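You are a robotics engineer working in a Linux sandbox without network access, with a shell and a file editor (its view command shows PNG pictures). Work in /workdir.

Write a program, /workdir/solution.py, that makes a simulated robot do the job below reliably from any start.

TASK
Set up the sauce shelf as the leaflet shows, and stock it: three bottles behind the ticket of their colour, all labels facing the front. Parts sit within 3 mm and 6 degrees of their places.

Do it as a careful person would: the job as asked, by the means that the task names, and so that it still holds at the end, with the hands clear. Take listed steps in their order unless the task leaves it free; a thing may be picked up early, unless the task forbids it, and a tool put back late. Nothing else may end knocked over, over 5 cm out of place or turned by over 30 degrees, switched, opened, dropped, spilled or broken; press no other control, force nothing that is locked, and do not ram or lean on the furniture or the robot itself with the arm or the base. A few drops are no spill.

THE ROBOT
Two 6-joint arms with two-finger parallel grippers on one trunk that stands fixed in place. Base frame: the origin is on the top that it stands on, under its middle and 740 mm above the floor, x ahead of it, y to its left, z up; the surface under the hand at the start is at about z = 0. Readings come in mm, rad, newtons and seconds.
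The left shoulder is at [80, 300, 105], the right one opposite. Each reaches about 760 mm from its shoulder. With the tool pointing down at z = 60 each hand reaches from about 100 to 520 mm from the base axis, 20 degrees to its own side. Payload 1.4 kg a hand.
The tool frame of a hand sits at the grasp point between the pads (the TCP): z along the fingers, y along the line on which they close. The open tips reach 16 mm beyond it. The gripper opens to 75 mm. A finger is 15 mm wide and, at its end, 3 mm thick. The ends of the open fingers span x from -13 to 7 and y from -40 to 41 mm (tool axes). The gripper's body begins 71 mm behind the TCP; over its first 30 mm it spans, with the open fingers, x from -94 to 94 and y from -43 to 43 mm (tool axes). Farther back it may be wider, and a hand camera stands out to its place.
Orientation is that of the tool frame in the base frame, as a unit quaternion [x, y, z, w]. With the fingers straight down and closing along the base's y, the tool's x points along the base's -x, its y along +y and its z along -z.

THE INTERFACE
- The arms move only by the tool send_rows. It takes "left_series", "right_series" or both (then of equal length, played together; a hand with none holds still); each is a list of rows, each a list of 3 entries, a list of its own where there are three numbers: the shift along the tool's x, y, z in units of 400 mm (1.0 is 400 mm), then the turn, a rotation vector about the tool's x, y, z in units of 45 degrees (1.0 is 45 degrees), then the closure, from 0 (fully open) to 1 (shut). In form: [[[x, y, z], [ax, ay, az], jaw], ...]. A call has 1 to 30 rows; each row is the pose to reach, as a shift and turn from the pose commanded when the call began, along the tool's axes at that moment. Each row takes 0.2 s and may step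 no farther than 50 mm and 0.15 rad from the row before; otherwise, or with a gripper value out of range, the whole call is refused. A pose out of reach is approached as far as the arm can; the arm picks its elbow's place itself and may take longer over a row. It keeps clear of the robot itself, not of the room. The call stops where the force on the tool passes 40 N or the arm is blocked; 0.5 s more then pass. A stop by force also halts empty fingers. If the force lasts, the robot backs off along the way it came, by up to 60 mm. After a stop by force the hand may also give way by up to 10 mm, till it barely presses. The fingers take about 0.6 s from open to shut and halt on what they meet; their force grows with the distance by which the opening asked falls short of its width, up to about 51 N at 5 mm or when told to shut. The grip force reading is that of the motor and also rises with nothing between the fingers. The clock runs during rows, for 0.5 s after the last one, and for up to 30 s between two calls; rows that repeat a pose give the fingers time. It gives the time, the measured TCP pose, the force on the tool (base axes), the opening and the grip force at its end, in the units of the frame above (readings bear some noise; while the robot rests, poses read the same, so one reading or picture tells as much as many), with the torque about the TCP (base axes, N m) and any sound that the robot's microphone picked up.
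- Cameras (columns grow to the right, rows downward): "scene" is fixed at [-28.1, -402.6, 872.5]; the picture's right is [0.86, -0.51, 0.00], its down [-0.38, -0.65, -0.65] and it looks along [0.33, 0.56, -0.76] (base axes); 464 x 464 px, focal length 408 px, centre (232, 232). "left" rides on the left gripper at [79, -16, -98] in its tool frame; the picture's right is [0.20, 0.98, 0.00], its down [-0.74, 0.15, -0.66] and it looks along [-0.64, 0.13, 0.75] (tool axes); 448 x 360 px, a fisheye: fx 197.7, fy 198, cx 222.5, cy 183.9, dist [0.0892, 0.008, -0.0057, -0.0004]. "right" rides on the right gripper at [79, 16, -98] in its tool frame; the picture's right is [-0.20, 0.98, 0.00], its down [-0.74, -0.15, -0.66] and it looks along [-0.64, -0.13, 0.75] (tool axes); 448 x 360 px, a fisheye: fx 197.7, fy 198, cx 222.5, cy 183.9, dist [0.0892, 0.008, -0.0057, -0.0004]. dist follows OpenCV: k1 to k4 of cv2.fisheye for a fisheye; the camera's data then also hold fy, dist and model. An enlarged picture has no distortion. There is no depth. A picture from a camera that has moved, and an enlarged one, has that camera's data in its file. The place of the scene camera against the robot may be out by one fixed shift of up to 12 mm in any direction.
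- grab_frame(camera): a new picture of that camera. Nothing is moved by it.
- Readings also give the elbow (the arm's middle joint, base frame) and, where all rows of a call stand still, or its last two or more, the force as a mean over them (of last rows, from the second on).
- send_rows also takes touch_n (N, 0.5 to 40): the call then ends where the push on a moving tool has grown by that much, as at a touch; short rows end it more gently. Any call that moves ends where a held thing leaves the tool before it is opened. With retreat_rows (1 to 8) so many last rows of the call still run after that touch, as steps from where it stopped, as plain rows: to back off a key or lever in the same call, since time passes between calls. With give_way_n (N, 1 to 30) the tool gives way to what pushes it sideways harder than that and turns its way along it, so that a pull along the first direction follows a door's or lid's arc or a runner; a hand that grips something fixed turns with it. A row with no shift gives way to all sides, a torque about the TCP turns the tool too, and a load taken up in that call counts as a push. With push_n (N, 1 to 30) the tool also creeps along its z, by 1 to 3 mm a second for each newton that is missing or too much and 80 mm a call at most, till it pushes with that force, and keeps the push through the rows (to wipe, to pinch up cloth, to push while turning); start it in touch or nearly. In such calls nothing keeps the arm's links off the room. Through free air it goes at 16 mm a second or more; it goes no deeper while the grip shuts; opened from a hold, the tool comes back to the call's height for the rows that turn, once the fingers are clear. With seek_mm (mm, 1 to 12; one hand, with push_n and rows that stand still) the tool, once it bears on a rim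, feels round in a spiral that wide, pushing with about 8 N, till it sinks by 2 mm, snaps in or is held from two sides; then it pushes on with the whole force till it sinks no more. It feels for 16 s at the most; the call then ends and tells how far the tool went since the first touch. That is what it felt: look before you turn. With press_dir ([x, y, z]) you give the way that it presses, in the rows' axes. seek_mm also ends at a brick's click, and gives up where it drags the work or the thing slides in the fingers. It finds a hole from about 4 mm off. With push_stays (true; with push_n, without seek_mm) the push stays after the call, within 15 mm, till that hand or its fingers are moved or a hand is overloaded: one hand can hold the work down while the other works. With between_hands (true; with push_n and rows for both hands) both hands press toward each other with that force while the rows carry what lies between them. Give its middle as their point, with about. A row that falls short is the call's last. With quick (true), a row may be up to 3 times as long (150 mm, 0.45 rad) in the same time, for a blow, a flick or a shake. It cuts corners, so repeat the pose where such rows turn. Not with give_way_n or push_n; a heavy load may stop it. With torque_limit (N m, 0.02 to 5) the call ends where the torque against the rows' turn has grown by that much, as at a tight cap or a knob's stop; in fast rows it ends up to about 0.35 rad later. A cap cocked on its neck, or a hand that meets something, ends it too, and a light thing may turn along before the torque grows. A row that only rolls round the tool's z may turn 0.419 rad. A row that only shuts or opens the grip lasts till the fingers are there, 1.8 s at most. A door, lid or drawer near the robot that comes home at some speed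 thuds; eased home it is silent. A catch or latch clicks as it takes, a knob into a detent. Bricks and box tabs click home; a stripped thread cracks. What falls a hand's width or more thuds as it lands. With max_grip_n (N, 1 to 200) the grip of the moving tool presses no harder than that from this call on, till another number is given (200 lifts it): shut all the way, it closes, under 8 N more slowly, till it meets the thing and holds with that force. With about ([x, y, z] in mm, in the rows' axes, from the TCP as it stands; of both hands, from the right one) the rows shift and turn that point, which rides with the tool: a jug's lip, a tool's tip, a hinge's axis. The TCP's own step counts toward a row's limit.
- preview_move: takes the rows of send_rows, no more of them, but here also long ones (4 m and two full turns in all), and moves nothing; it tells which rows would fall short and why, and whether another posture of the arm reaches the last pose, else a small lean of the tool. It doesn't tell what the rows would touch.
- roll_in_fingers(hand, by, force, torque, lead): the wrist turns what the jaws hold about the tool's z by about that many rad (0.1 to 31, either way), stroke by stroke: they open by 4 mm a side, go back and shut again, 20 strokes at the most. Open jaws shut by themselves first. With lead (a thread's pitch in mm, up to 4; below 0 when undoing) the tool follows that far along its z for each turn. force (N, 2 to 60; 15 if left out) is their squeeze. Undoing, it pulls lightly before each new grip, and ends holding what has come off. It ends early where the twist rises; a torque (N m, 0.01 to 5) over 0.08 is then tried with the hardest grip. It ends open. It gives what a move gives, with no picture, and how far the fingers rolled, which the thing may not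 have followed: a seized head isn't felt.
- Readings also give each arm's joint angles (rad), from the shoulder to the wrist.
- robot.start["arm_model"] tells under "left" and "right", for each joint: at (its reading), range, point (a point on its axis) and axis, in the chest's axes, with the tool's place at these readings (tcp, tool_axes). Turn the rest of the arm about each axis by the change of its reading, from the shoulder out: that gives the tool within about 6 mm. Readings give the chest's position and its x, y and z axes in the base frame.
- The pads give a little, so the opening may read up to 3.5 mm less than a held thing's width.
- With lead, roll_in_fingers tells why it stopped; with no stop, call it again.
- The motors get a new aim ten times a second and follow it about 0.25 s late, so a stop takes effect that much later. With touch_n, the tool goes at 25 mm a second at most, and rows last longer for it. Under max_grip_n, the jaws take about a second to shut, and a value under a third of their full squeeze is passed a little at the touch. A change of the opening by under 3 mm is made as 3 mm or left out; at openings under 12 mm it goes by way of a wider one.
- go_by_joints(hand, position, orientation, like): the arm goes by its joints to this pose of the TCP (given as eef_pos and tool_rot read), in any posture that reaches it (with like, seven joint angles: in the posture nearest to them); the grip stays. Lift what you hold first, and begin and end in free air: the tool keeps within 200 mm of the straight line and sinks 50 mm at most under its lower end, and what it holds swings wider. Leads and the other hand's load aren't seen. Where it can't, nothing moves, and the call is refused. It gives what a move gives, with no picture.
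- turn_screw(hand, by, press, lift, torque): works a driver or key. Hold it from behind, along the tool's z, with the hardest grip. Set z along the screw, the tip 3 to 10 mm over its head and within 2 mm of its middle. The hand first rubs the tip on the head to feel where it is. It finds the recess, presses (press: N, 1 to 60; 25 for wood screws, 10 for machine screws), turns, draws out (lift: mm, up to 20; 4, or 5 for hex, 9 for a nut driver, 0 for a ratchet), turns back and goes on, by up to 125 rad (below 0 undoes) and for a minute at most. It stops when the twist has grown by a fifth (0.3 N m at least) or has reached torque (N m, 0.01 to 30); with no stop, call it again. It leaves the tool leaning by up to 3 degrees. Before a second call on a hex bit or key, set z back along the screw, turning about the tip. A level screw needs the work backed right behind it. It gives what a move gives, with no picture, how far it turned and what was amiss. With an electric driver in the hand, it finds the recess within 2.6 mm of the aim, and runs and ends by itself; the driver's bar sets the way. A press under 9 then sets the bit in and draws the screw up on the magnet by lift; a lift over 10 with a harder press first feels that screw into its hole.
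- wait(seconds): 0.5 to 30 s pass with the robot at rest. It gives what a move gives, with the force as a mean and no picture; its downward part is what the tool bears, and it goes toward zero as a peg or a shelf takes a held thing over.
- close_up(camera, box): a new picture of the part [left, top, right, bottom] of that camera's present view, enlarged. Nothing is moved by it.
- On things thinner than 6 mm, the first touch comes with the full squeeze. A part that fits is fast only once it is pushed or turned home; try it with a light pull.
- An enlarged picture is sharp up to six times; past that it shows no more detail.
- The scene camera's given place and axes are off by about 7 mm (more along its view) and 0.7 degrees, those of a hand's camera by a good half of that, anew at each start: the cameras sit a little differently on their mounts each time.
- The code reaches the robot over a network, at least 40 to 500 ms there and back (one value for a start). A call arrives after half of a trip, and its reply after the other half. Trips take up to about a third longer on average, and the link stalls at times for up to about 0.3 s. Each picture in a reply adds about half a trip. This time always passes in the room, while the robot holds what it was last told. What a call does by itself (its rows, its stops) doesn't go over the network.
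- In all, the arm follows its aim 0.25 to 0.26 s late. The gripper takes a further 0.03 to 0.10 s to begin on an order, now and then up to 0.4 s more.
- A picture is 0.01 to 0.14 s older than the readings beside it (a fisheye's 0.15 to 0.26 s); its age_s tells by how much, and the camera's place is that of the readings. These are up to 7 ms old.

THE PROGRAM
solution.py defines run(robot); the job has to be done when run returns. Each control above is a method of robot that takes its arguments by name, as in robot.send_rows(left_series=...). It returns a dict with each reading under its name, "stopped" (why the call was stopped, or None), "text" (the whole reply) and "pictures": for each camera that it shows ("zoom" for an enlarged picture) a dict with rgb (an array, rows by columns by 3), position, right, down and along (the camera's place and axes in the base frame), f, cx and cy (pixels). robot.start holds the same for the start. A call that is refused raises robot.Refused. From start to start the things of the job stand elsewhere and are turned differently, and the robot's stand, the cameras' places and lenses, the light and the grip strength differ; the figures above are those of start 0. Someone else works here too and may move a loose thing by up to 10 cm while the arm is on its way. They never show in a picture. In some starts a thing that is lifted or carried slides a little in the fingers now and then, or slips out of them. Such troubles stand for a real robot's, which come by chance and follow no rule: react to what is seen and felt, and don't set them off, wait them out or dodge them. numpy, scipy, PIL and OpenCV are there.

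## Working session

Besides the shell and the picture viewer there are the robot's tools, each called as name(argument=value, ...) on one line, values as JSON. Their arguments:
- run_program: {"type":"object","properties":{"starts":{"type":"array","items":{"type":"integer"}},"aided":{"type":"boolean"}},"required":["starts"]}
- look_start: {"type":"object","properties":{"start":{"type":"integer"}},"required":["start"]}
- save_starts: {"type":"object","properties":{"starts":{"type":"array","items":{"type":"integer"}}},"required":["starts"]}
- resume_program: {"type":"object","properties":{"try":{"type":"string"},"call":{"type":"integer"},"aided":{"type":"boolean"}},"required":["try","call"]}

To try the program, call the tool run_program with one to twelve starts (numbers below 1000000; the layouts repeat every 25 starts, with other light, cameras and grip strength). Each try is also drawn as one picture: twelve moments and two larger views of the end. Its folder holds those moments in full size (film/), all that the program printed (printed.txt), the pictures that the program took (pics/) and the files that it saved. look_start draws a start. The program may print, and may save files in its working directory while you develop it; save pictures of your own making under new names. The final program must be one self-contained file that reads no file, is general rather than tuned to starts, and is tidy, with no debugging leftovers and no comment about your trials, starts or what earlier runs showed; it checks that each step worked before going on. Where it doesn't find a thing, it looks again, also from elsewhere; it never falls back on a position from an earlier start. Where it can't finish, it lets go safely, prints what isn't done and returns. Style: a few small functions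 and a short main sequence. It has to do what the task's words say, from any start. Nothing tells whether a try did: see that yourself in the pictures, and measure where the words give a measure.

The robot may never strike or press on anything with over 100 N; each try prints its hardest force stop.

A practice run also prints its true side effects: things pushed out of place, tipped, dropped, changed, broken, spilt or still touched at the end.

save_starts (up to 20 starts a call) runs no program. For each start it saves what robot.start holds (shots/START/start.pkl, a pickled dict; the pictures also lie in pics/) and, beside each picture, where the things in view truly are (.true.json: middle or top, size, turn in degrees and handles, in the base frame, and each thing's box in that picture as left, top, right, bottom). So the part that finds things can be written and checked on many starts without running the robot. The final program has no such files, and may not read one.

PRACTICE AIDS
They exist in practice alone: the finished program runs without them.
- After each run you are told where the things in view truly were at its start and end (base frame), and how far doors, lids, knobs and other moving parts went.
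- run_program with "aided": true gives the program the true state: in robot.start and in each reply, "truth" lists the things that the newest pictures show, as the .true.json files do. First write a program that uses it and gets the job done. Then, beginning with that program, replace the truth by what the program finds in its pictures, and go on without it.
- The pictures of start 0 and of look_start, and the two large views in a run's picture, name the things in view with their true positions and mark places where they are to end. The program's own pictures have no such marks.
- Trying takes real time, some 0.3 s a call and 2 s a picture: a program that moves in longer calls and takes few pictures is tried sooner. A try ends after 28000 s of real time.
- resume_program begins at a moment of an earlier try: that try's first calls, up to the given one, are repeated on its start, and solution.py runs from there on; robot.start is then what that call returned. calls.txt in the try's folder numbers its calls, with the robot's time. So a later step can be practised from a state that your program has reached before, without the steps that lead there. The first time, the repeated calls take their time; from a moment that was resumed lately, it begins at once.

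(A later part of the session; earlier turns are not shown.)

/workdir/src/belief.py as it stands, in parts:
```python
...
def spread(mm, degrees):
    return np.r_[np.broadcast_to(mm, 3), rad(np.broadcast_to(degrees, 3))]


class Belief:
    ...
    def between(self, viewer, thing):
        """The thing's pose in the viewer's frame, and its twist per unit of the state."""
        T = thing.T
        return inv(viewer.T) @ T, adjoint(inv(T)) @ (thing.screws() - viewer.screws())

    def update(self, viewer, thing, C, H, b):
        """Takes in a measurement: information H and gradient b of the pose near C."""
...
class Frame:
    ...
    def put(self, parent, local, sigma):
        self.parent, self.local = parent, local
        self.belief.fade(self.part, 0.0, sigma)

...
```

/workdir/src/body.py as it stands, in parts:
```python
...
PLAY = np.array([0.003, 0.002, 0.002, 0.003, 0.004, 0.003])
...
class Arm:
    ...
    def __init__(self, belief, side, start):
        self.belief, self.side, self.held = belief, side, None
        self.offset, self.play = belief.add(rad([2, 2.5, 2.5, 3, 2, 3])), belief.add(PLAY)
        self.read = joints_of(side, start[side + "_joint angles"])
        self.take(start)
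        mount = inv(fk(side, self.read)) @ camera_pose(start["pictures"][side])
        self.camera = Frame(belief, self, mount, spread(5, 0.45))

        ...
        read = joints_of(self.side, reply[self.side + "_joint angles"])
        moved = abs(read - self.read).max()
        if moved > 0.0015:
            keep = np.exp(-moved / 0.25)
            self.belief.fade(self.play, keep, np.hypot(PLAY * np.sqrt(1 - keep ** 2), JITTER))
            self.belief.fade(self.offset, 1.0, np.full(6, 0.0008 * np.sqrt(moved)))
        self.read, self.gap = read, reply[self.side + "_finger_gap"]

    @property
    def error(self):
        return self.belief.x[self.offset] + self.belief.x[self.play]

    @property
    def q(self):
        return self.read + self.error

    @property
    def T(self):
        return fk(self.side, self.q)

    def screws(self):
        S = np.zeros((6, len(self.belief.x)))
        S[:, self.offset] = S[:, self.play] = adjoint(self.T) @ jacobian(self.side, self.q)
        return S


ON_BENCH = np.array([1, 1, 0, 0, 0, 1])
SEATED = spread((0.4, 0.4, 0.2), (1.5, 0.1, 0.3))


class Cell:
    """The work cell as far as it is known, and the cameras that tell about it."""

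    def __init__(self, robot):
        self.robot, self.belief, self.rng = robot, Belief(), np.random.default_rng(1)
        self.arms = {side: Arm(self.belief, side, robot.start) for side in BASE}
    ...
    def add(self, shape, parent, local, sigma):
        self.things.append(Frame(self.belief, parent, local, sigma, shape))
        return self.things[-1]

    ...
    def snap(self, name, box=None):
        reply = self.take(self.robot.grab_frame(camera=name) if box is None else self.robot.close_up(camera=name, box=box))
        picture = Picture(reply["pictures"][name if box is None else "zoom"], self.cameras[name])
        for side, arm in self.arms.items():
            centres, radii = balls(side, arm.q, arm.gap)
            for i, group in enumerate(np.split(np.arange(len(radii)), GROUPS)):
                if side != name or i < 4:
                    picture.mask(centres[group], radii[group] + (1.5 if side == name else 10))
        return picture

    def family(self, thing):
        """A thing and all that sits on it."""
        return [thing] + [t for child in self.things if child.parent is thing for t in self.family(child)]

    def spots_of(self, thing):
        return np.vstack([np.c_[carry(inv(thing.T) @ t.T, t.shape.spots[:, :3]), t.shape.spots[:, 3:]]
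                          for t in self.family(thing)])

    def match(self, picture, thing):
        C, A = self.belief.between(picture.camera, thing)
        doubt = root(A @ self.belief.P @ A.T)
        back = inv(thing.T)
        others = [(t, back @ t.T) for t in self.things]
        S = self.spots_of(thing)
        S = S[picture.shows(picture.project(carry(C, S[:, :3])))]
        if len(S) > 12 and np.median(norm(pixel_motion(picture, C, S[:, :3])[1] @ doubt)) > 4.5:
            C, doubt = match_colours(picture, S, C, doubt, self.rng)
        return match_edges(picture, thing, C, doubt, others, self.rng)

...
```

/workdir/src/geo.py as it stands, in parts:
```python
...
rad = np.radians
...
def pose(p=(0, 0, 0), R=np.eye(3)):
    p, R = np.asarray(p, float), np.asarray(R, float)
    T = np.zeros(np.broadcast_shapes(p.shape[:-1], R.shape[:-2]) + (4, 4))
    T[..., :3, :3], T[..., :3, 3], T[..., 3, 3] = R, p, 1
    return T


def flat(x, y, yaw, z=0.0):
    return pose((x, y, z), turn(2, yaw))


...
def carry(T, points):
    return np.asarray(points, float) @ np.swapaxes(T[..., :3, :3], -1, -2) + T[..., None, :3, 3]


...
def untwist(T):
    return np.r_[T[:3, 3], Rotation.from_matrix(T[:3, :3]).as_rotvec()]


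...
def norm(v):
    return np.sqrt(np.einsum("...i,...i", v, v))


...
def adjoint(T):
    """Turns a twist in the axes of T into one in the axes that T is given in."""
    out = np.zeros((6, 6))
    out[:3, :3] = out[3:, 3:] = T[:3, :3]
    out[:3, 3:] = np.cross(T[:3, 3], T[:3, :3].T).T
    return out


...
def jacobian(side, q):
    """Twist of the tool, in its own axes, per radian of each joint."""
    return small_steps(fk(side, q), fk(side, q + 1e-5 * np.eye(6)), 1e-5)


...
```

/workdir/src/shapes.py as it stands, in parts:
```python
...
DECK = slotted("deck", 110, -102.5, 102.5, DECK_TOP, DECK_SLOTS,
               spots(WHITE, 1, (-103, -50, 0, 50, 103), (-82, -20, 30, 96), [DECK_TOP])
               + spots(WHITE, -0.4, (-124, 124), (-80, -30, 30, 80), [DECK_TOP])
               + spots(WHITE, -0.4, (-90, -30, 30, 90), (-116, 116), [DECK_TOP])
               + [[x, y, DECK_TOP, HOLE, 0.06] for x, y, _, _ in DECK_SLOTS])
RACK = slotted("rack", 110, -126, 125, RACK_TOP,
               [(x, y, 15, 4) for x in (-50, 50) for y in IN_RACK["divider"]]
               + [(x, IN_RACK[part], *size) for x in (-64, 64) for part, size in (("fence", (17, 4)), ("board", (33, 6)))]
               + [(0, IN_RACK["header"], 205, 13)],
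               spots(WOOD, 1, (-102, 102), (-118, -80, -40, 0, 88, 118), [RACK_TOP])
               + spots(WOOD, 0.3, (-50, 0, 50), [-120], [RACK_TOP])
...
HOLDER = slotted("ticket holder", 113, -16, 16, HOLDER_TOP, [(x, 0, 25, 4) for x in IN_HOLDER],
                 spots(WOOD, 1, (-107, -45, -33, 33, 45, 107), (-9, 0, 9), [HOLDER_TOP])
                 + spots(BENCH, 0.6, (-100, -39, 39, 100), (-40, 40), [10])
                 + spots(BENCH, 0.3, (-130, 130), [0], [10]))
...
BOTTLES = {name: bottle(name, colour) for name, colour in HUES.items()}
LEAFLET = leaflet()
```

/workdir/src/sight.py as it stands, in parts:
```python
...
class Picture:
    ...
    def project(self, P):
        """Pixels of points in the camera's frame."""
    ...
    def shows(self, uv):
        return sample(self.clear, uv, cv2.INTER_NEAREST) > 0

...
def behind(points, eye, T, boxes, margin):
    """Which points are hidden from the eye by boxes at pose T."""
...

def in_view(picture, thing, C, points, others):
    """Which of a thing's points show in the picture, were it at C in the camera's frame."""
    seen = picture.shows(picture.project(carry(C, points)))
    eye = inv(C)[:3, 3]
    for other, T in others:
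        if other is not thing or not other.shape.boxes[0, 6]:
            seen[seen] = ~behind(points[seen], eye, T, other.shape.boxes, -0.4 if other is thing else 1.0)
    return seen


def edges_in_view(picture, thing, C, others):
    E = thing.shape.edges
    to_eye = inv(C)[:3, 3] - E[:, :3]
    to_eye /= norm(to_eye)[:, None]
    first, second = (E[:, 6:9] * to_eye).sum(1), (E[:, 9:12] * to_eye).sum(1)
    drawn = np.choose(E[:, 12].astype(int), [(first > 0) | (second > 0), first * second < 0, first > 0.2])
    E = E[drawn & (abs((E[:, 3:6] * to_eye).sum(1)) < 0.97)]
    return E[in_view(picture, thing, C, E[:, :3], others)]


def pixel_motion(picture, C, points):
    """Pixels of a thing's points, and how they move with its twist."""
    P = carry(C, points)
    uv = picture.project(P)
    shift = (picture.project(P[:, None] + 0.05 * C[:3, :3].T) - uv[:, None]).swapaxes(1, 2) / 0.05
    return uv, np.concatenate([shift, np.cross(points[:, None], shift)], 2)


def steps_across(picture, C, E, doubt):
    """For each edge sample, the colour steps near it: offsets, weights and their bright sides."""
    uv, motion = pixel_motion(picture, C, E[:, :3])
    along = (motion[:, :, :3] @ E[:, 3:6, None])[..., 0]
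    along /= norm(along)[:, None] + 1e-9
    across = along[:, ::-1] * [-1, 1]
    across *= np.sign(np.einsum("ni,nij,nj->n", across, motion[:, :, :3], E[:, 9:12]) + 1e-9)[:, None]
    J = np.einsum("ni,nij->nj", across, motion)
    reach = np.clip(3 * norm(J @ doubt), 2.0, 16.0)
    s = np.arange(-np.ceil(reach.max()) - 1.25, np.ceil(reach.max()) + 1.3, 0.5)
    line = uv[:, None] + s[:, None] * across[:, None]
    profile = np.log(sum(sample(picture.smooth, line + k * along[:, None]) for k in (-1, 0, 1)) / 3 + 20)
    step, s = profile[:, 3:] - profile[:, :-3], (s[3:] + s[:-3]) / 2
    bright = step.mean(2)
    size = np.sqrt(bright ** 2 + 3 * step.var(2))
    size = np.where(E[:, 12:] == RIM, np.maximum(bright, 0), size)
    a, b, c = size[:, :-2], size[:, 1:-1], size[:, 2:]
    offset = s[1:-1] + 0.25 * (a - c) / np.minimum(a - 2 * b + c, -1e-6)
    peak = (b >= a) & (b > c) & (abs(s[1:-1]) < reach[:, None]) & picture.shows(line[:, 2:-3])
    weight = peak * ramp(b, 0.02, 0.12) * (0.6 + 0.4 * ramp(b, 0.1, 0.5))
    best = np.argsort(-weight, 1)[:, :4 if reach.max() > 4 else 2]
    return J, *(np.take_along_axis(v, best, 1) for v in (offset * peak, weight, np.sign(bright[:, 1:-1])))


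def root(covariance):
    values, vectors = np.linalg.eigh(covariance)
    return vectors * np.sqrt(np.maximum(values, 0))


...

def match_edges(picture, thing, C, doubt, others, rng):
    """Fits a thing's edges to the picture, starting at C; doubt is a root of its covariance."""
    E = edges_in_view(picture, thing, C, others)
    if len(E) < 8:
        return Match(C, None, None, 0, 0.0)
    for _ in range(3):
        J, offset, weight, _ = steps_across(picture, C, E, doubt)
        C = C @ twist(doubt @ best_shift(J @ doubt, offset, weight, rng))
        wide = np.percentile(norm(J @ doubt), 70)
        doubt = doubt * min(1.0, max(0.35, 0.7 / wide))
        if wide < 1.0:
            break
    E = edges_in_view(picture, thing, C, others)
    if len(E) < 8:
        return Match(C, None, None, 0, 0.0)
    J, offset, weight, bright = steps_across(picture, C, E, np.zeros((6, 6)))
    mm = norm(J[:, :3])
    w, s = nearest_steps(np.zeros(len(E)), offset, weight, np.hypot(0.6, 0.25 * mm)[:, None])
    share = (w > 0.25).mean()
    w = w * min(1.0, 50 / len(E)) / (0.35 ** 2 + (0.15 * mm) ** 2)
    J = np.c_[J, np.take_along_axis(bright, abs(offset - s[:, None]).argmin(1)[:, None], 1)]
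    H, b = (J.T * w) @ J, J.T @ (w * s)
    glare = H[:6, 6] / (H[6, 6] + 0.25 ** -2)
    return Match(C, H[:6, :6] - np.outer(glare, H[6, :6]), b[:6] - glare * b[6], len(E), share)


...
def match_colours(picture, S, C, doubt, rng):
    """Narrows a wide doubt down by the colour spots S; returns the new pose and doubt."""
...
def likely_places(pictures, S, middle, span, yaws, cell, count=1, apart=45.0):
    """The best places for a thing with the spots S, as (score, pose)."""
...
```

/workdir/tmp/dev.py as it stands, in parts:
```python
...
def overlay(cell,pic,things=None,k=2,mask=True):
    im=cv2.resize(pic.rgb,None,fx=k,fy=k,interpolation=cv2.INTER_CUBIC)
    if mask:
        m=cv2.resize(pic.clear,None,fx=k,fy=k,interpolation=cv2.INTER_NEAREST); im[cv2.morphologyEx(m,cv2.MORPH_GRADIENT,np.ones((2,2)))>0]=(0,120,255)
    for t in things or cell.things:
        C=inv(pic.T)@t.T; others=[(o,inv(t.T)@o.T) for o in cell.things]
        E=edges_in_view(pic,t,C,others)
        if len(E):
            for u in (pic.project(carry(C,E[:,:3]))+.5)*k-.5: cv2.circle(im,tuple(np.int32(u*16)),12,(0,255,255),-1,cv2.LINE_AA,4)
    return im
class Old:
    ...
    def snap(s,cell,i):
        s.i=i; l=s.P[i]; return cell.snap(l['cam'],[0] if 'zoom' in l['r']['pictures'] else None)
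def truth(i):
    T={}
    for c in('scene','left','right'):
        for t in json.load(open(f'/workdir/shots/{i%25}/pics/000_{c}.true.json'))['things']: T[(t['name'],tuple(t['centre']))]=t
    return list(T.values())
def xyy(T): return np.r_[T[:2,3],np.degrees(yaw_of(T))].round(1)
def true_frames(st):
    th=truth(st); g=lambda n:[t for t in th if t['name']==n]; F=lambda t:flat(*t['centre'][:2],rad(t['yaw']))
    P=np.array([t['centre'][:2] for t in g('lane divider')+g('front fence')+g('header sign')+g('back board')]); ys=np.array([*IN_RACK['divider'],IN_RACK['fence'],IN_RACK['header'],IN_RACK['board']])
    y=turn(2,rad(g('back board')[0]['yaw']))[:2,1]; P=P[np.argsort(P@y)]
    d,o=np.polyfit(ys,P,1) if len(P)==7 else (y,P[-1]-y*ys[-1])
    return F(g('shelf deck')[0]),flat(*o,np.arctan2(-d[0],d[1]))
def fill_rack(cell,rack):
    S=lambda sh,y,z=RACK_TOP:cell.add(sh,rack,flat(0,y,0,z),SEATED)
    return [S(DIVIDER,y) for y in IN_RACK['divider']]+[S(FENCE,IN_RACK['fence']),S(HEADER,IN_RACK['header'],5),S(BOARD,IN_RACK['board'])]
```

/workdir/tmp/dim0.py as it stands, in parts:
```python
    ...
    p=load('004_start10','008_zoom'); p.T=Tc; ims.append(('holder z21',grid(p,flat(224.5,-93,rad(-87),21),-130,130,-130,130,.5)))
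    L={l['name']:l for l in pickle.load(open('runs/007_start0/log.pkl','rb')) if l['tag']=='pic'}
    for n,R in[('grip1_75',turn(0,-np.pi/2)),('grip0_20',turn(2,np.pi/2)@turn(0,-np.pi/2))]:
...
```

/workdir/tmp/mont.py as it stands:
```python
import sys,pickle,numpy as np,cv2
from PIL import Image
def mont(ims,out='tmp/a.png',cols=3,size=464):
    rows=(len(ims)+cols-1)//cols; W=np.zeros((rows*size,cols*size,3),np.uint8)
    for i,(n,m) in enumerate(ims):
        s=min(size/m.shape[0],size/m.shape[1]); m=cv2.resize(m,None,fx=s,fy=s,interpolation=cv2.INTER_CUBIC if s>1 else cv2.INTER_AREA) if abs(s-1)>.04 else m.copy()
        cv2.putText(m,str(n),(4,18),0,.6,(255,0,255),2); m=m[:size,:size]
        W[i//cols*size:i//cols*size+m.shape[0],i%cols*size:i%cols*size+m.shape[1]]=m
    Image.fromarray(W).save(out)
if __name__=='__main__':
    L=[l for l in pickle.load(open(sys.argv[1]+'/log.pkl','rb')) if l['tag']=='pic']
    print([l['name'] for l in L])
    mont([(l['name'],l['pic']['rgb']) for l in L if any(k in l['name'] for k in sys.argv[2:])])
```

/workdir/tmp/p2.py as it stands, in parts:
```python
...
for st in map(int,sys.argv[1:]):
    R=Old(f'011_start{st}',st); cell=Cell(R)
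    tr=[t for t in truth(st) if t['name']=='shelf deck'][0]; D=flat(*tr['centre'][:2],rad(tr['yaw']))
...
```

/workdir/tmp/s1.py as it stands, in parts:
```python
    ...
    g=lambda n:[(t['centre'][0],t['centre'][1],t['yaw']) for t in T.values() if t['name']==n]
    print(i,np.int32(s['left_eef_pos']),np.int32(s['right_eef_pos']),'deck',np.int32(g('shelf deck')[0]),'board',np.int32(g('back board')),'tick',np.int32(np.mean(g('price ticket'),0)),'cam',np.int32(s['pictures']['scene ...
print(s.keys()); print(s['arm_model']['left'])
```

```bash
cd /workdir
python3 - <<'E'
s=open('/workdir/src/body.py').read()
s=s.replace('''        self.offset, self.play = belief.add(rad([2, 2.5, 2.5, 3, 2, 3])), belief.add(PLAY)
''','''        self.offset, self.play = belief.add(rad([0.6, 0.6, 0.7, 2.8, 2.3, 2.3])), belief.add(PLAY)
        self.slip = belief.add(np.full(3, 3.0))
        # The readings are about right for the TCP straight ahead, whatever the wrist's errors.
        ahead = ik(side, pose(BASE[side] + [340, 0, 120], DOWN))[0]
        self.lever = -DOWN @ jacobian(side, ahead)[:3] * [0, 0, 0, 1, 1, 1]
''')
s=s.replace('''    @property
    def T(self):
        return fk(self.side, self.q)

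    def screws(self):
        S = np.zeros((6, len(self.belief.x)))
        S[:, self.offset] = S[:, self.play] = adjoint(self.T) @ jacobian(self.side, self.q)
        return S
''','''    @property
    def shift(self):
        return self.belief.x[self.slip] + self.lever @ self.belief.x[self.offset]

    @property
    def T(self):
        return self.fk(self.q)

    def fk(self, q):
        return pose(self.shift) @ fk(self.side, q)

    def ik(self, T):
        q, margin = ik(self.side, pose(-self.shift) @ T)
        read = q - self.belief.x[self.offset]
        return q, np.minimum(margin + 0.04, np.minimum(read - LOW, HIGH - read).min(-1))

    def balls(self, q, gap):
        centres, radii = balls(self.side, q, gap)
        return centres + self.shift, radii

    def screws(self):
        S = np.zeros((6, len(self.belief.x)))
        S[:, self.offset] = S[:, self.play] = adjoint(self.T) @ jacobian(self.side, self.q)
        S[:3, self.offset] += self.lever
        S[:3, self.slip] = np.eye(3)
        return S
''')
s=s.replace("self.slip","self.base")
s=s.replace("centres, radii = balls(side, arm.q, arm.gap)","centres, radii = arm.balls(arm.q, arm.gap)")
a=s.index("    def match(self")
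s=s[:a]+'''    def match(self, picture, thing, whole=False):
        """Looks for a thing, or for it and all on it, near where it is believed to be."""
        C, A = self.belief.between(picture.camera, thing)
        doubt = root(A @ self.belief.P @ A.T)
        back = inv(thing.T)
        around = {t: back @ t.T for t in self.things}
        S = self.spots_of(thing)
        S = S[picture.shows(picture.project(carry(C, S[:, :3])))]
        if len(S) > 12 and np.median(norm(pixel_motion(picture, C, S[:, :3])[1] @ doubt)) > 4.5:
            C, doubt = match_colours(picture, S, C, doubt, self.rng)
        return match_edges(picture, self.family(thing) if whole else [thing], C, doubt, around, self.rng)

    def locate(self, picture, thing, whole=False, share=0.6, count=20):
        """Refines the belief by a thing's edges in a new picture; tells whether they were found."""
        match = self.match(picture, thing, whole)
        if match.count < count or match.share < share:
            return False
        self.belief.update(picture.camera, thing, match.C, match.H, match.b)
        picture.T = picture.camera.T
        return True
'''
open('/workdir/src/body.py','w').write(s)
s=open('/workdir/src/sight.py').read()
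a=s.index("def in_view"); b=s.index("def pixel_motion")
s=s[:a]+'''def edges_in_view(picture, things, C, around):
    """The things' edge samples that show from C; around holds all things' poses in that frame.

    A last column tells which of them are outlines, which are nearly always seen."""
    E = np.vstack([np.c_[carry(around[t], t.shape.edges[:, :3]),
                         (t.shape.edges[:, 3:12].reshape(-1, 3) @ around[t][:3, :3].T).reshape(-1, 9),
                         t.shape.edges[:, 12], np.full(len(t.shape.edges), i)] for i, t in enumerate(things)])
    eye = inv(C)[:3, 3]
    to_eye = (eye - E[:, :3]) / norm(eye - E[:, :3])[:, None]
    first, second = (E[:, 6:9] * to_eye).sum(1), (E[:, 9:12] * to_eye).sum(1)
    seen = np.choose(E[:, 12].astype(int), [(first > 0) | (second > 0), first * second < 0, first > 0.2])
    seen &= (abs((E[:, 3:6] * to_eye).sum(1)) < 0.97) & picture.shows(picture.project(carry(C, E[:, :3])))
    for other, T in around.items():
        own = E[:, 13] == (things.index(other) if other in things else -1)
        for these, margin in ((seen & ~own, 1.0), (seen & own, -0.4 - other.shape.boxes[0, 6] / 5)):
            if these.any():
                seen[these] = ~behind(E[these, :3], eye, T, other.shape.boxes, margin)
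    E[:, 13] = (first * second < 0) | (E[:, 12] == RIM)
    return E[seen]


'''+s[b:]
s=s.replace("E[:, 12:] == RIM","E[:, 12:13] == RIM")
s=s.replace('def match_edges(picture, thing, C, doubt, others, rng):\n    """Fits a thing\'s edges','def match_edges(picture, things, C, doubt, around, rng):\n    """Fits the things\' edges').replace("edges_in_view(picture, thing, C, others)","edges_in_view(picture, things, C, around)")
s=s.replace("share = (w > 0.25).mean()","share = np.average(w > 0.25, weights=0.3 + E[:, 13])")
open('/workdir/src/sight.py','w').write(s)
s=open('/workdir/tmp/dev.py').read()
s=s.replace("others=[(o,inv(t.T)@o.T) for o in cell.things]","others={o:inv(t.T)@o.T for o in cell.things}").replace("edges_in_view(pic,t,C,others)","edges_in_view(pic,[t],C,others)")
open('/workdir/tmp/dev.py','w').write(s)
E
cat > tmp/p6.py <<'E'
from dev import *
ims=[]
R=Old('007_start0',0); cell=Cell(R); D,K=true_frames(0); L=cell.arms['left']
deck=cell.add(DECK,None,D,ON_BENCH*spread(1,.5)); rack=cell.add(RACK,None,K,ON_BENCH*spread(1,.3)); parts=fill_rack(cell,rack)
for i,l in enumerate(R.P):
    n=l['name']
    if n[:3] not in('div','fen') or 'show' in n or 'own' in n: continue
    t=parts[0] if n[:3]=='div' else parts[4]
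    if n=='fence_over': parts[0].put(rack,flat(0,-112,0,33),SEATED)
    p=R.snap(cell,i); o=[]
    for x in (deck,rack): m=cell.match(p,x,True); cell.locate(p,x,True,.5); o+=[m.count,round(m.share,2)]
    m=cell.match(p,t); cell.locate(p,t); print(n,o,m.count,round(m.share,2),untwist(t.on_parent)*[1,1,1,57,57,57],(inv(L.T)@t.T)[1].round(3),cell.belief.x[L.camera.part][:3])
    if 'held' in n:
        G=inv(L.T)@t.T; y=np.array([0,np.sign(G[1,1]),0]); x=np.cross(y,G[:3,2]); x/=norm(x)
        t.put(L,pose(G[:3,3]*[1,0,1],np.c_[x,y,np.cross(x,y)]),spread((1,.2,1),(.3,1,.3)))
    if 'upz' in n: ims.append((n,overlay(cell,p)))
mont(ims,cols=2,size=896)
E
python3 tmp/p6.py
```

```text
div_over [80, np.float64(0.97), 649, np.float64(0.74)] 80 0.83 [  -0.1  -112.11   32.97   -0.08    0.01   -0.03] [-0.01  1.   -0.01 -1.76] [-0.11 -0.63 -0.64]
div_at [73, np.float64(0.98), 538, np.float64(0.74)] 94 0.71 [  -0.16 -112.26   32.93   -0.18    0.03   -0.05] [-0.01  1.   -0.   -2.01] [-0.23 -0.16 -0.6 ]
div_held [76, np.float64(0.99), 512, np.float64(0.74)] 43 0.6 [  -0.19 -112.35   32.92   -0.3     0.02   -0.06] [-0.    1.   -0.01  0.58] [-0.57 -0.56 -0.39]
div_up [81, np.float64(0.99), 591, np.float64(0.72)] 48 0.98 [   1.59    0.     39.83   -0.19 -168.71   -0.26] [0. 1. 0. 0.] [-1.67 -0.81 -0.74]
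div_upz [52, np.float64(1.0), 333, np.float64(0.8)] 48 0.97 [   1.64    0.     39.95   -0.24 -168.62   -0.31] [0. 1. 0. 0.] [-1.78 -0.69 -1.16]
fence_over [0, 0.0, 606, np.float64(0.7)] 111 0.96 [ 0.12 24.62 33.    0.08 -0.   -0.08] [-0.01  1.   -0.02 -2.29] [-1.81 -0.92 -1.38]
fence_at [0, 0.0, 519, np.float64(0.7)] 118 0.77 [ 0.05 24.63 33.01  0.06  0.01 -0.04] [-0.01  1.   -0.02 -1.89] [-1.75 -1.06 -1.28]
fence_held [0, 0.0, 494, np.float64(0.66)] 52 0.58 [ 0.05 24.63 33.01  0.05  0.01 -0.03] [-0.01  1.   -0.02 -0.8 ] [-1.72 -1.07 -1.26]
fence_up [8, np.float64(0.65), 540, np.float64(0.69)] 57 0.71 [  -3.01   -0.15   30.01   -0.05 -168.71    0.21] [ 0.    1.   -0.   -0.15] [-1.18 -1.21 -0.96]
fence_upz [0, 0.0, 368, np.float64(0.75)] 57 0.74 [  -3.05   -0.14   29.77   -0.01 -168.68    0.46] [ 0.    1.   -0.01 -0.14] [-0.95 -1.64 -0.48]
```

View /workdir/tmp/a.png

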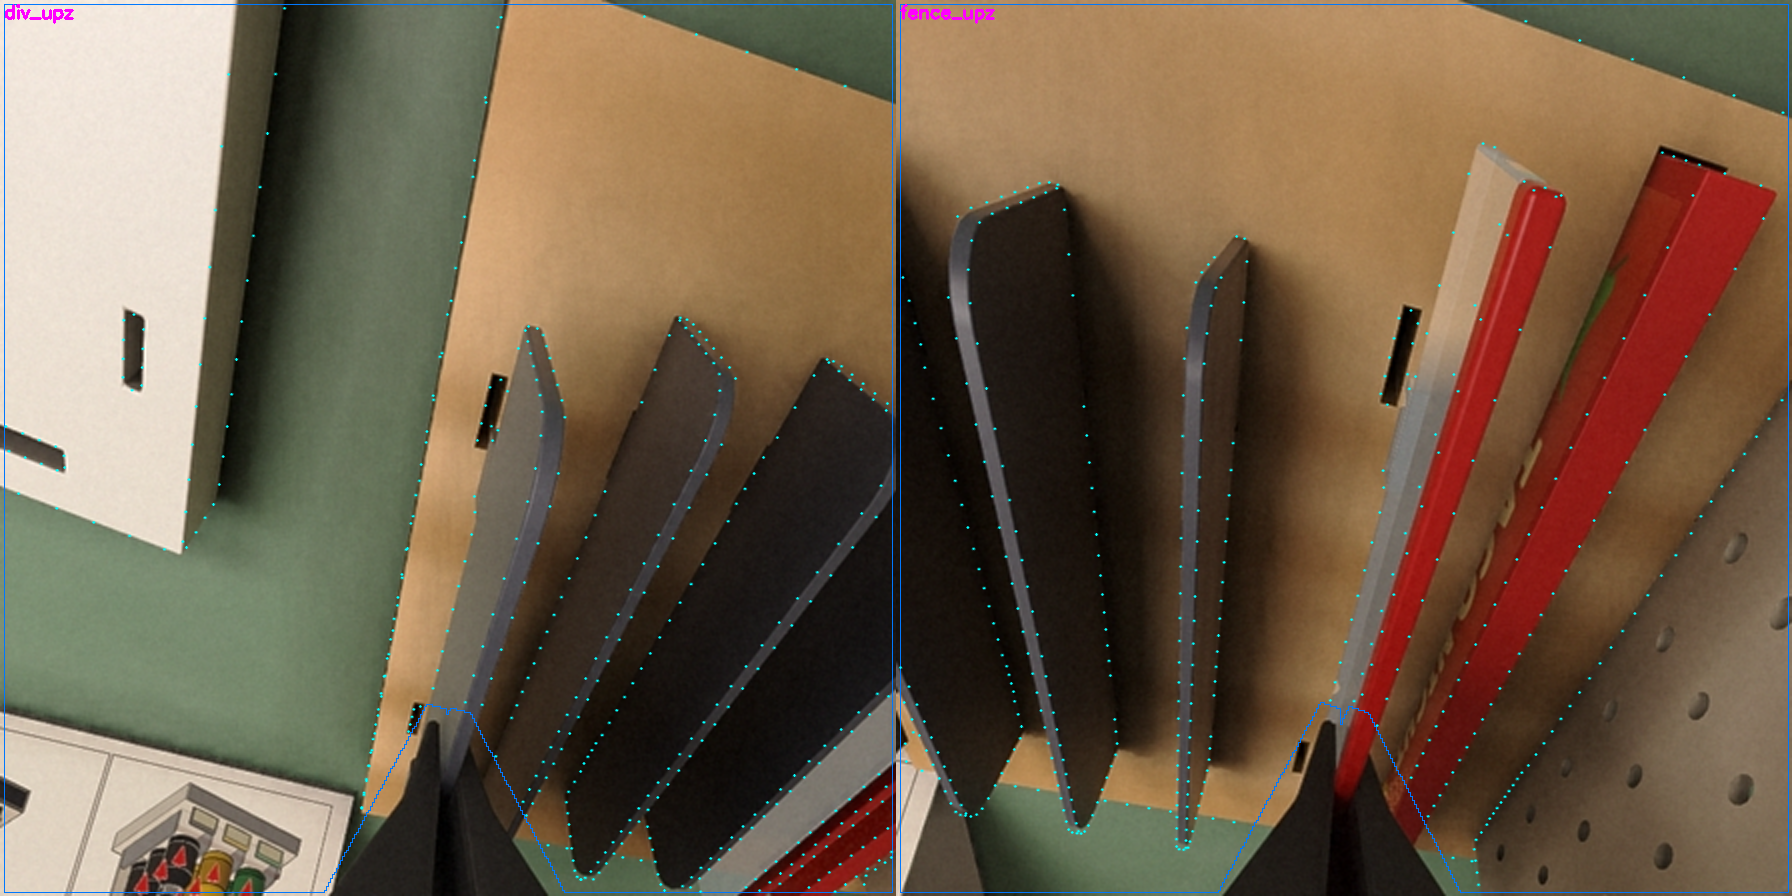

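```bash
cd /workdir && sed -i 's/RACK = slotted("rack", 110,/RACK = slotted("rack", 109.3,/' src/shapes.py && cat > tmp/p7.py <<'E'
from dev import *
ims=[]
for st in map(int,sys.argv[2:]):
    R=Old(f'011_start{st}',st); cell=Cell(R); D,K=true_frames(st); t0=time.time()
    deck=cell.add(DECK,None,D,ON_BENCH*spread(15,3)); P=[]
    for names in (('cal',),('scene','scene2')+(('survey',) if sys.argv[1]=='all' else ())):
        for i,l in enumerate(R.P):
            if l['name'] in names: p=R.snap(cell,i); cell.locate(p,deck); P.append(p)
    t1=time.time()
    rack=cell.add(RACK,None,K,ON_BENCH*spread(10,3)); fill_rack(cell,rack); S=cell.spots_of(rack); yaws=rad(np.arange(0,360,6))
    f=likely_places(P,S,(300,200),550,yaws,8,2,150); print(st,'deck',xyy(deck.T)-xyy(D),'rack',[(round(float(s),2),xyy(T)) for s,T in f],xyy(K),round(time.time()-t1,1)); rack.put(None,f[0][1],ON_BENCH*spread(8,3))
    f=likely_places(P,LEAFLET.spots,(500,0),500,rad(np.arange(-120,-59,4)),8,2,250); print('  leaf',[(round(float(s),2),xyy(T)) for s,T in f]); cell.add(LEAFLET,None,f[0][1],ON_BENCH*spread(8,3))
    f=likely_places(P,HOLDER.spots,(250,0),400,rad(np.arange(0,180,4)),5,2,150); tk=[t for t in truth(st) if t['name']=='price ticket']; print('  hold',[(round(float(s),2),xyy(T)) for s,T in f],np.mean([t['centre'][:2] for t in tk],0),tk[0]['yaw']%180); cell.add(HOLDER,None,f[0][1],ON_BENCH*spread(8,3))
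    for c,n in(('green','mild'),('yellow','medium'),('black','hot')):
        f=likely_places(P,BOTTLES[c].spots,(400,0),360,[0.],3,5); tb=np.array([t['centre'][:2] for t in truth(st) if t['name'].startswith(n)] or [[0,0]])
        print('  ',c,[(round(float(s),2),*(T[:2,3].round().astype(int).tolist() if norm(tb-T[:2,3]).min()>20 else [int(norm(tb-T[:2,3]).min())])) for s,T in f])
        for s,T in f[:3]: cell.add(BOTTLES[c],None,T,ON_BENCH*spread(4,90))
    print('  t',round(time.time()-t1,1)); ims.append((st,overlay(cell,P[12],k=2,mask=False)))
mont(ims[:4],cols=2,size=800)
E
python3 tmp/p7.py few 3 7 9 11 12 15 20 22
```

```text
3 deck [ 2.1 -0.2 -0.4] rack [(0.5, array([230., 570.,  30.])), (0.25, array([ 294.,  434., -162.]))] [228.8 573.6  28.7] 0.6
  leaf [(0.55, array([536., 228., -84.])), (0.46, array([616., -60., -64.]))]
  hold [(0.49, array([305., -15.,  88.])), (0.44, array([170., 110., 164.]))] [222. -14.] 88.0
   green [(0.66, 5), (0.59, 4), (0.4, 5), (0.16, 457, 102), (0.15, 373, 27)]
   yellow [(0.63, 6), (0.55, 5), (0.25, 9), (0.15, 373, 108), (0.12, 538, 102)]
   black [(0.53, 463, 27), (0.43, 382, -72), (0.36, 88, 333), (0.33, 679, -303), (0.31, 79, -249)]
  t 2.6
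7 deck [-0.7  1.   0.3] rack [(0.56, array([214., 634.,   6.])), (0.25, array([214., 482., 174.]))] [220.1 644.2   4.6] 0.5
  leaf [(0.69, array([544., 420., -92.])), (0.47, array([776.,  28., -92.]))]
  hold [(0.48, array([125., 145.,  80.])), (0.45, array([195., 285., 108.]))] [116.5 103. ] 82.0
   green [(0.72, 8), (0.66, 13), (0.62, 4), (0.21, 382, 117), (0.21, 490, 114)]
   yellow [(0.68, 8), (0.66, 14), (0.59, 4), (0.35, 226, -33), (0.21, 490, 114)]
   black [(0.67, 493, 117), (0.54, 379, 45), (0.5, 301, 204), (0.34, 40, 96), (0.32, 52, -348)]
  t 2.7
9 deck [ 1.8 -1.2  0.1] rack [(0.62, array([302., 386., -12.])), (0.27, array([230., 250., 144.]))] [304.1 389.1 -14.1] 0.5
  leaf [(0.69, array([528., 100., -88.])), (0.53, array([ 584.,  388., -120.]))]
  hold [(0.57, array([ 115., -100.,   88.])), (0.55, array([225., 290., 156.]))] [111.5 -99.5] 91.0
   green [(0.74, 8), (0.61, 8), (0.5, 13), (0.19, 379, -342), (0.19, 355, -303)]
   yellow [(0.64, 8), (0.59, 11), (0.54, 11), (0.32, 226, -297), (0.2, 382, -81)]
   black [(0.57, 475, -174), (0.47, 295, -81), (0.45, 385, -294), (0.36, 55, -351), (0.28, 121, -189)]
  t 2.6
11 deck [ 3.1 -1.9  0.5] rack [(0.63, array([246., 402.,  12.])), (0.28, array([ 62., 362.,  12.]))] [250.  410.6   9.4] 0.5
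  leaf [(0.7, array([496.,  60., -92.])), (0.54, array([ 544.,  332., -116.]))]
  hold [(0.69, array([275., 290.,  12.])), (0.6, array([155., 380., 108.]))] [114. -74.] 89.0
   green [(0.75, 3), (0.63, 2), (0.6, 7), (0.28, 310, -303), (0.22, 343, -351)]
   yellow [(0.68, 5), (0.68, 3), (0.53, 12), (0.22, 220, -174), (0.21, 325, -90)]
   black [(0.56, 418, -168), (0.51, 340, -276), (0.49, 247, -81), (0.37, 100, 315), (0.3, 109, -321)]
  t 2.7
12 deck [ 3.3  1.3 -0.2] rack [(0.64, array([342., 490., -18.])), (0.28, array([294., 346., 162.]))] [340.9 493.9 -18.7] 0.5
  leaf [(0.71, array([552., 196., -88.])), (0.55, array([ 592.,  468., -108.]))]
  hold [(0.69, array([305., 380., 160.])), (0.58, array([150.,  20.,  52.]))] [146.5  18.5] 53.0
   green [(0.74, 6), (0.71, 5), (0.6, 5), (0.22, 415, -351), (0.21, 466, 9)]
   yellow [(0.76, 6), (0.66, 8), (0.45, 4), (0.21, 577, -147), (0.2, 376, -3)]
   black [(0.64, 496, -111), (0.49, 388, -171), (0.47, 301, 6), (0.36, 112, -93), (0.35, 100, 321)]
  t 2.4
15 deck [ 1.7 -0.4  0. ] rack [(0.53, array([278., 482., -18.])), (0.27, array([ 278.,  330., -174.]))] [281.  482.8 -15.9] 0.6
  leaf [(0.69, array([528., 188., -88.])), (0.49, array([ 568., -116.,  -72.]))]
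  hold [(0.6, array([195., 390., 152.])), (0.55, array([ 190., -100.,   88.]))] [ 191. -101.] 89.0
   green [(0.74, 8), (0.69, 11), (0.65, 7), (0.33, 349, -321), (0.25, 352, -264)]
   yellow [(0.71, 9), (0.64, 8), (0.58, 8), (0.47, 235, -147), (0.2, 520, -174)]
   black [(0.65, 475, -87), (0.54, 382, -180), (0.47, 301, 3), (0.35, 43, -177), (0.33, 85, 336)]
  t 2.6
20 deck [ 2.1 -1.1  0.7] rack [(0.64, array([350., 482., -18.])), (0.28, array([286., 346., 150.]))] [354.2 490.6 -15.7] 0.5
  leaf [(0.73, array([536., 204., -84.])), (0.51, array([576., -44., -72.]))]
  hold [(0.63, array([270., 390., 156.])), (0.51, array([160., -85.,  28.]))] [ 179.5 -105.5] 75.0
   green [(0.75, 5), (0.73, 4), (0.71, 5), (0.27, 409, -348), (0.26, 373, -309)]
   yellow [(0.68, 3), (0.66, 2), (0.62, 9), (0.22, 244, -204), (0.19, 556, -120)]
   black [(0.6, 298, 12), (0.58, 487, -78), (0.52, 457, -180), (0.37, 199, -159), (0.32, 43, -360)]
  t 2.8
22 deck [ 1.  -1.1 -0.4] rack [(0.6, array([238., 586., -24.])), (0.27, array([190., 442., 168.]))] [238.5 596.2 -24.8] 0.7
  leaf [(0.72, array([536., 292., -92.])), (0.48, array([ 752., -172.,  -76.]))]
  hold [(0.58, array([210., -10.,  88.])), (0.46, array([455., 395.,  96.]))] [211.5  -3. ] 91.0
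   green [(0.71, 8), (0.7, 12), (0.68, 4), (0.25, 382, -231), (0.22, 442, -66)]
   yellow [(0.74, 10), (0.7, 7), (0.63, 7), (0.23, 289, 27), (0.21, 478, -93)]
   black [(0.62, 478, -3), (0.53, 355, 108), (0.49, 397, -93), (0.38, 427, 15), (0.36, 79, 330)]
  t 2.8
```

View /workdir/tmp/a.png

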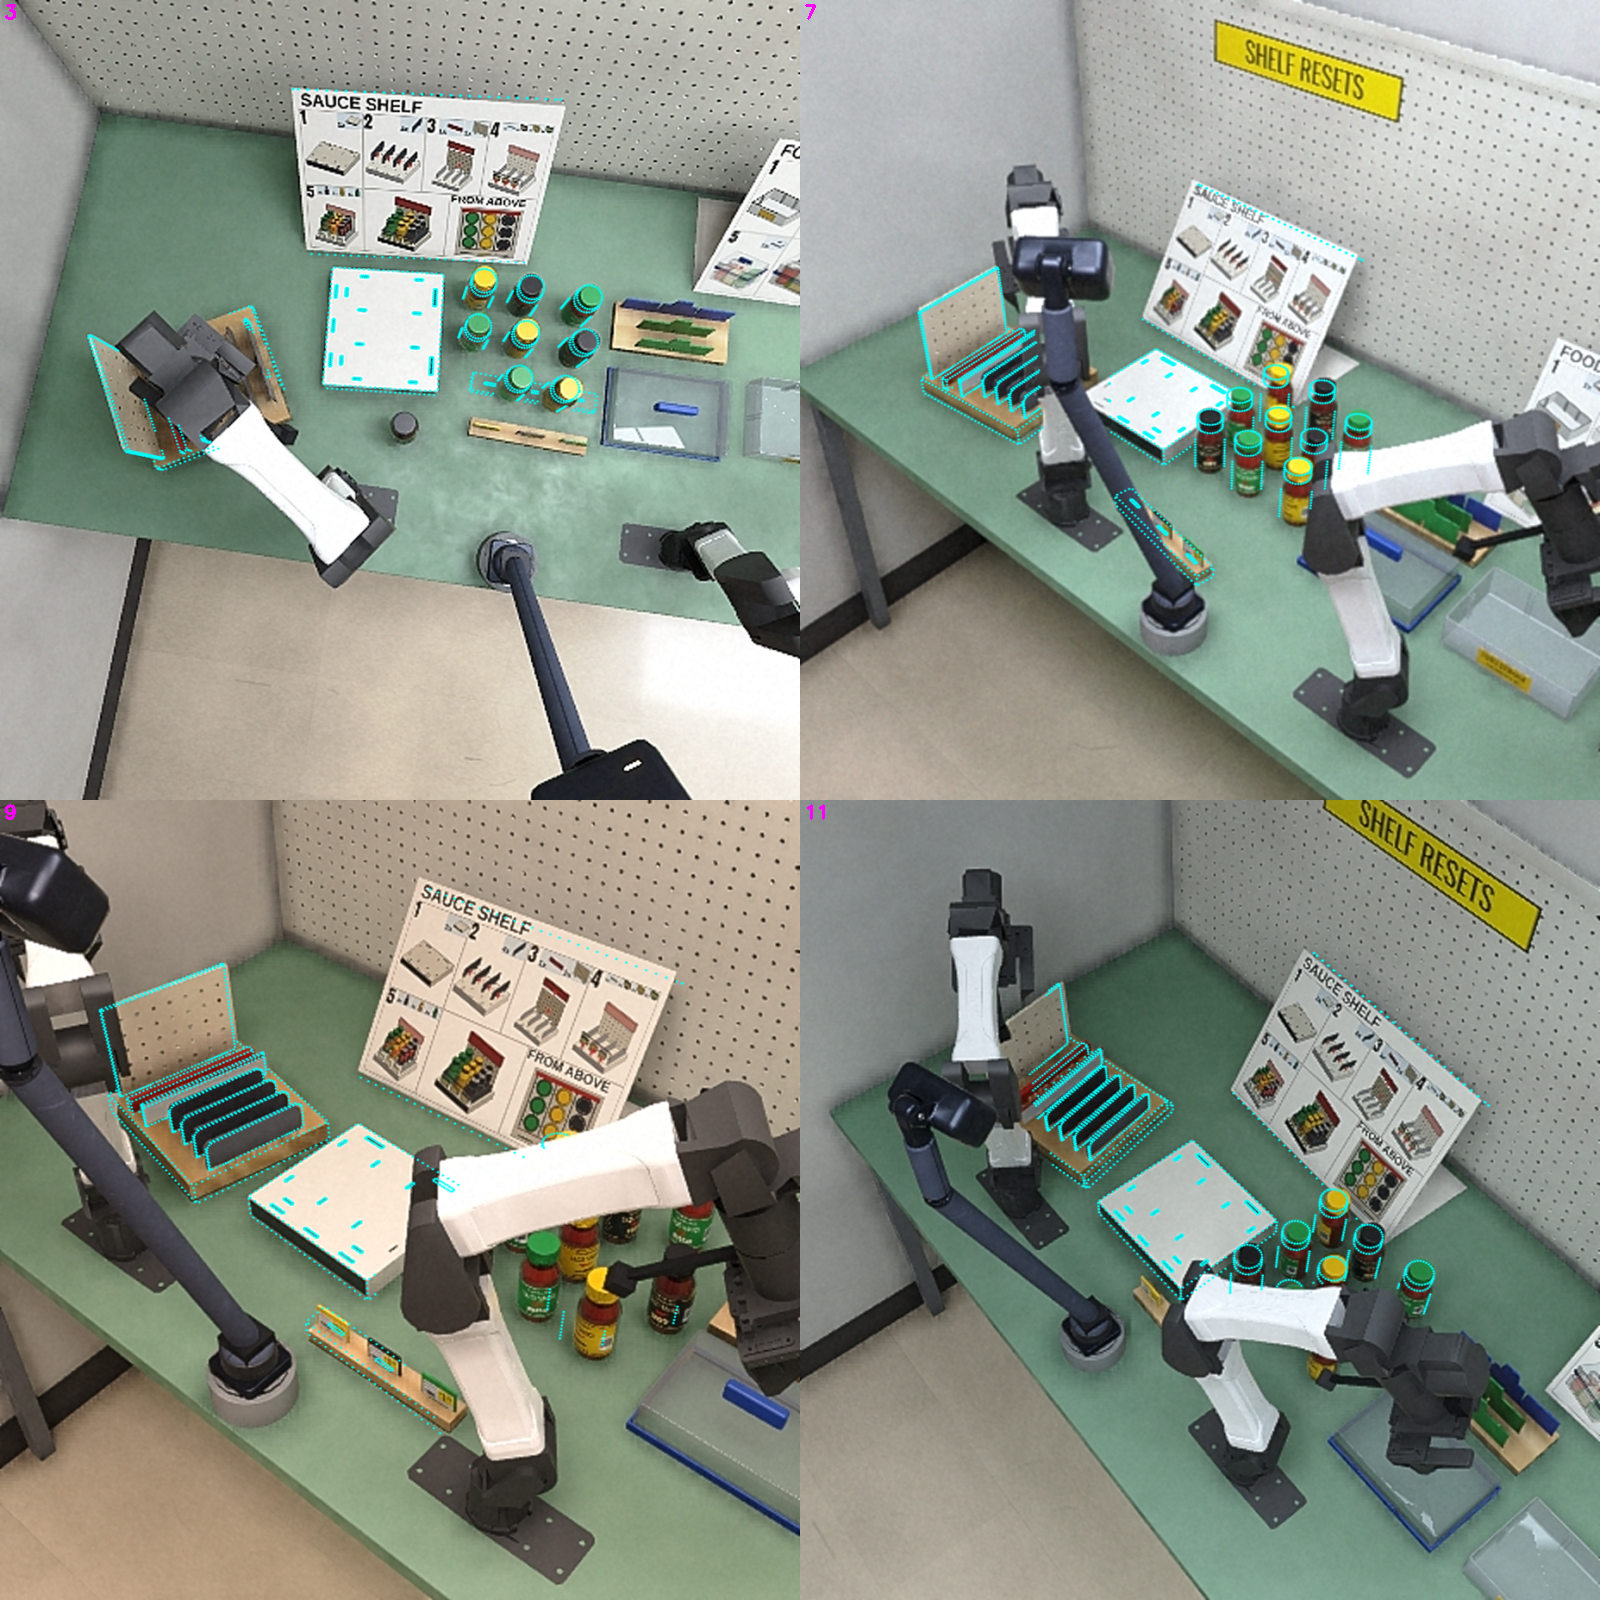

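```bash
cd /workdir && cat > tmp/p8.py <<'E'
from dev import *
ims=[]; strips=[]
R=Old('009_start0',0); cell=Cell(R); D,K=true_frames(0)
deck=cell.add(DECK,None,D,ON_BENCH*spread(1,.5))
B=[cell.add(BOTTLES['green' if 'mild' in t['name'] else 'yellow'],None,flat(*t['centre'][:2],rad(t['yaw'])),ON_BENCH*spread(.5,0)) for t in truth(0) if 'bottle' in t['name']]
print([xyy(b.T) for b in B])
for i,l in enumerate(R.P):
    n=l['name']
    if n in('g_held','g_up','g_upz','k_held','k_up','k_upz'): continue
    p=R.snap(cell,i); o=[cell.locate(p,deck,count=60)]
    for b in B: m=cell.match(p,b); cell.locate(p,b); o.append((m.count,round(float(m.share),2)))
    print(n,l['cam'],o)
    if n in('g_over','g_at','side00','side10','side11','side21'): ims.append((n,overlay(cell,p)))
mont(ims,cols=3,size=620)
E
python3 tmp/p8.py
```

```text
[array([305., -75., -55.]), array([ 452.,   94., -144.]), array([ 607., -103., -105.]), array([ 305., -174., -146.]), array([392., -12., -13.]), array([ 469.,    7., -160.])]
g_over left [False, (73, 0.52), (31, 1.0), (64, 0.78), (57, 0.23), (74, 0.45), (63, 0.42)]
g_at left [False, (73, 0.47), (11, 1.0), (30, 0.57), (13, 0.15), (74, 0.51), (52, 0.58)]
k_over left [True, (60, 0.5), (74, 0.5), (0, 0.0), (49, 0.34), (52, 0.45), (38, 0.88)]
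k_at left [True, (36, 0.79), (72, 0.49), (0, 0.0), (25, 0.27), (39, 0.26), (18, 0.78)]
 right [False, (71, 0.64), (51, 0.31), (61, 0.29), (74, 0.52), (46, 0.35), (49, 0.43)]
side00 right [False, (11, 0.36), (0, 0.0), (8, 0.25), (74, 0.49), (11, 0.55), (39, 0.44)]
 right [False, (71, 0.61), (39, 0.15), (59, 0.32), (72, 0.57), (46, 0.44), (41, 0.44)]
side01 right [False, (23, 0.61), (0, 0.0), (13, 0.31), (73, 0.56), (22, 0.48), (41, 0.39)]
 right [False, (61, 0.51), (0, 0.0), (74, 0.38), (73, 0.47), (64, 0.69), (54, 0.61)]
side10 right [False, (73, 0.11), (0, 0.0), (0, 0.0), (8, 0.75), (8, 0.12), (0, 0.0)]
 right [False, (62, 0.65), (54, 0.51), (67, 0.3), (72, 0.31), (49, 0.3), (49, 0.56)]
side11 right [False, (67, 0.5), (26, 0.67), (0, 0.0), (21, 0.49), (52, 0.36), (25, 0.38)]
 right [False, (0, 0.0), (74, 0.43), (74, 0.28), (0, 0.0), (74, 0.45), (56, 0.6)]
side20 right [False, (0, 0.0), (0, 0.0), (0, 0.0), (0, 0.0), (29, 0.62), (0, 0.0)]
 right [False, (34, 0.49), (60, 0.7), (61, 0.23), (50, 0.48), (52, 0.48), (50, 0.49)]
side21 right [False, (42, 0.19), (37, 0.38), (0, 0.0), (0, 0.0), (22, 0.75), (0, 0.0)]
```

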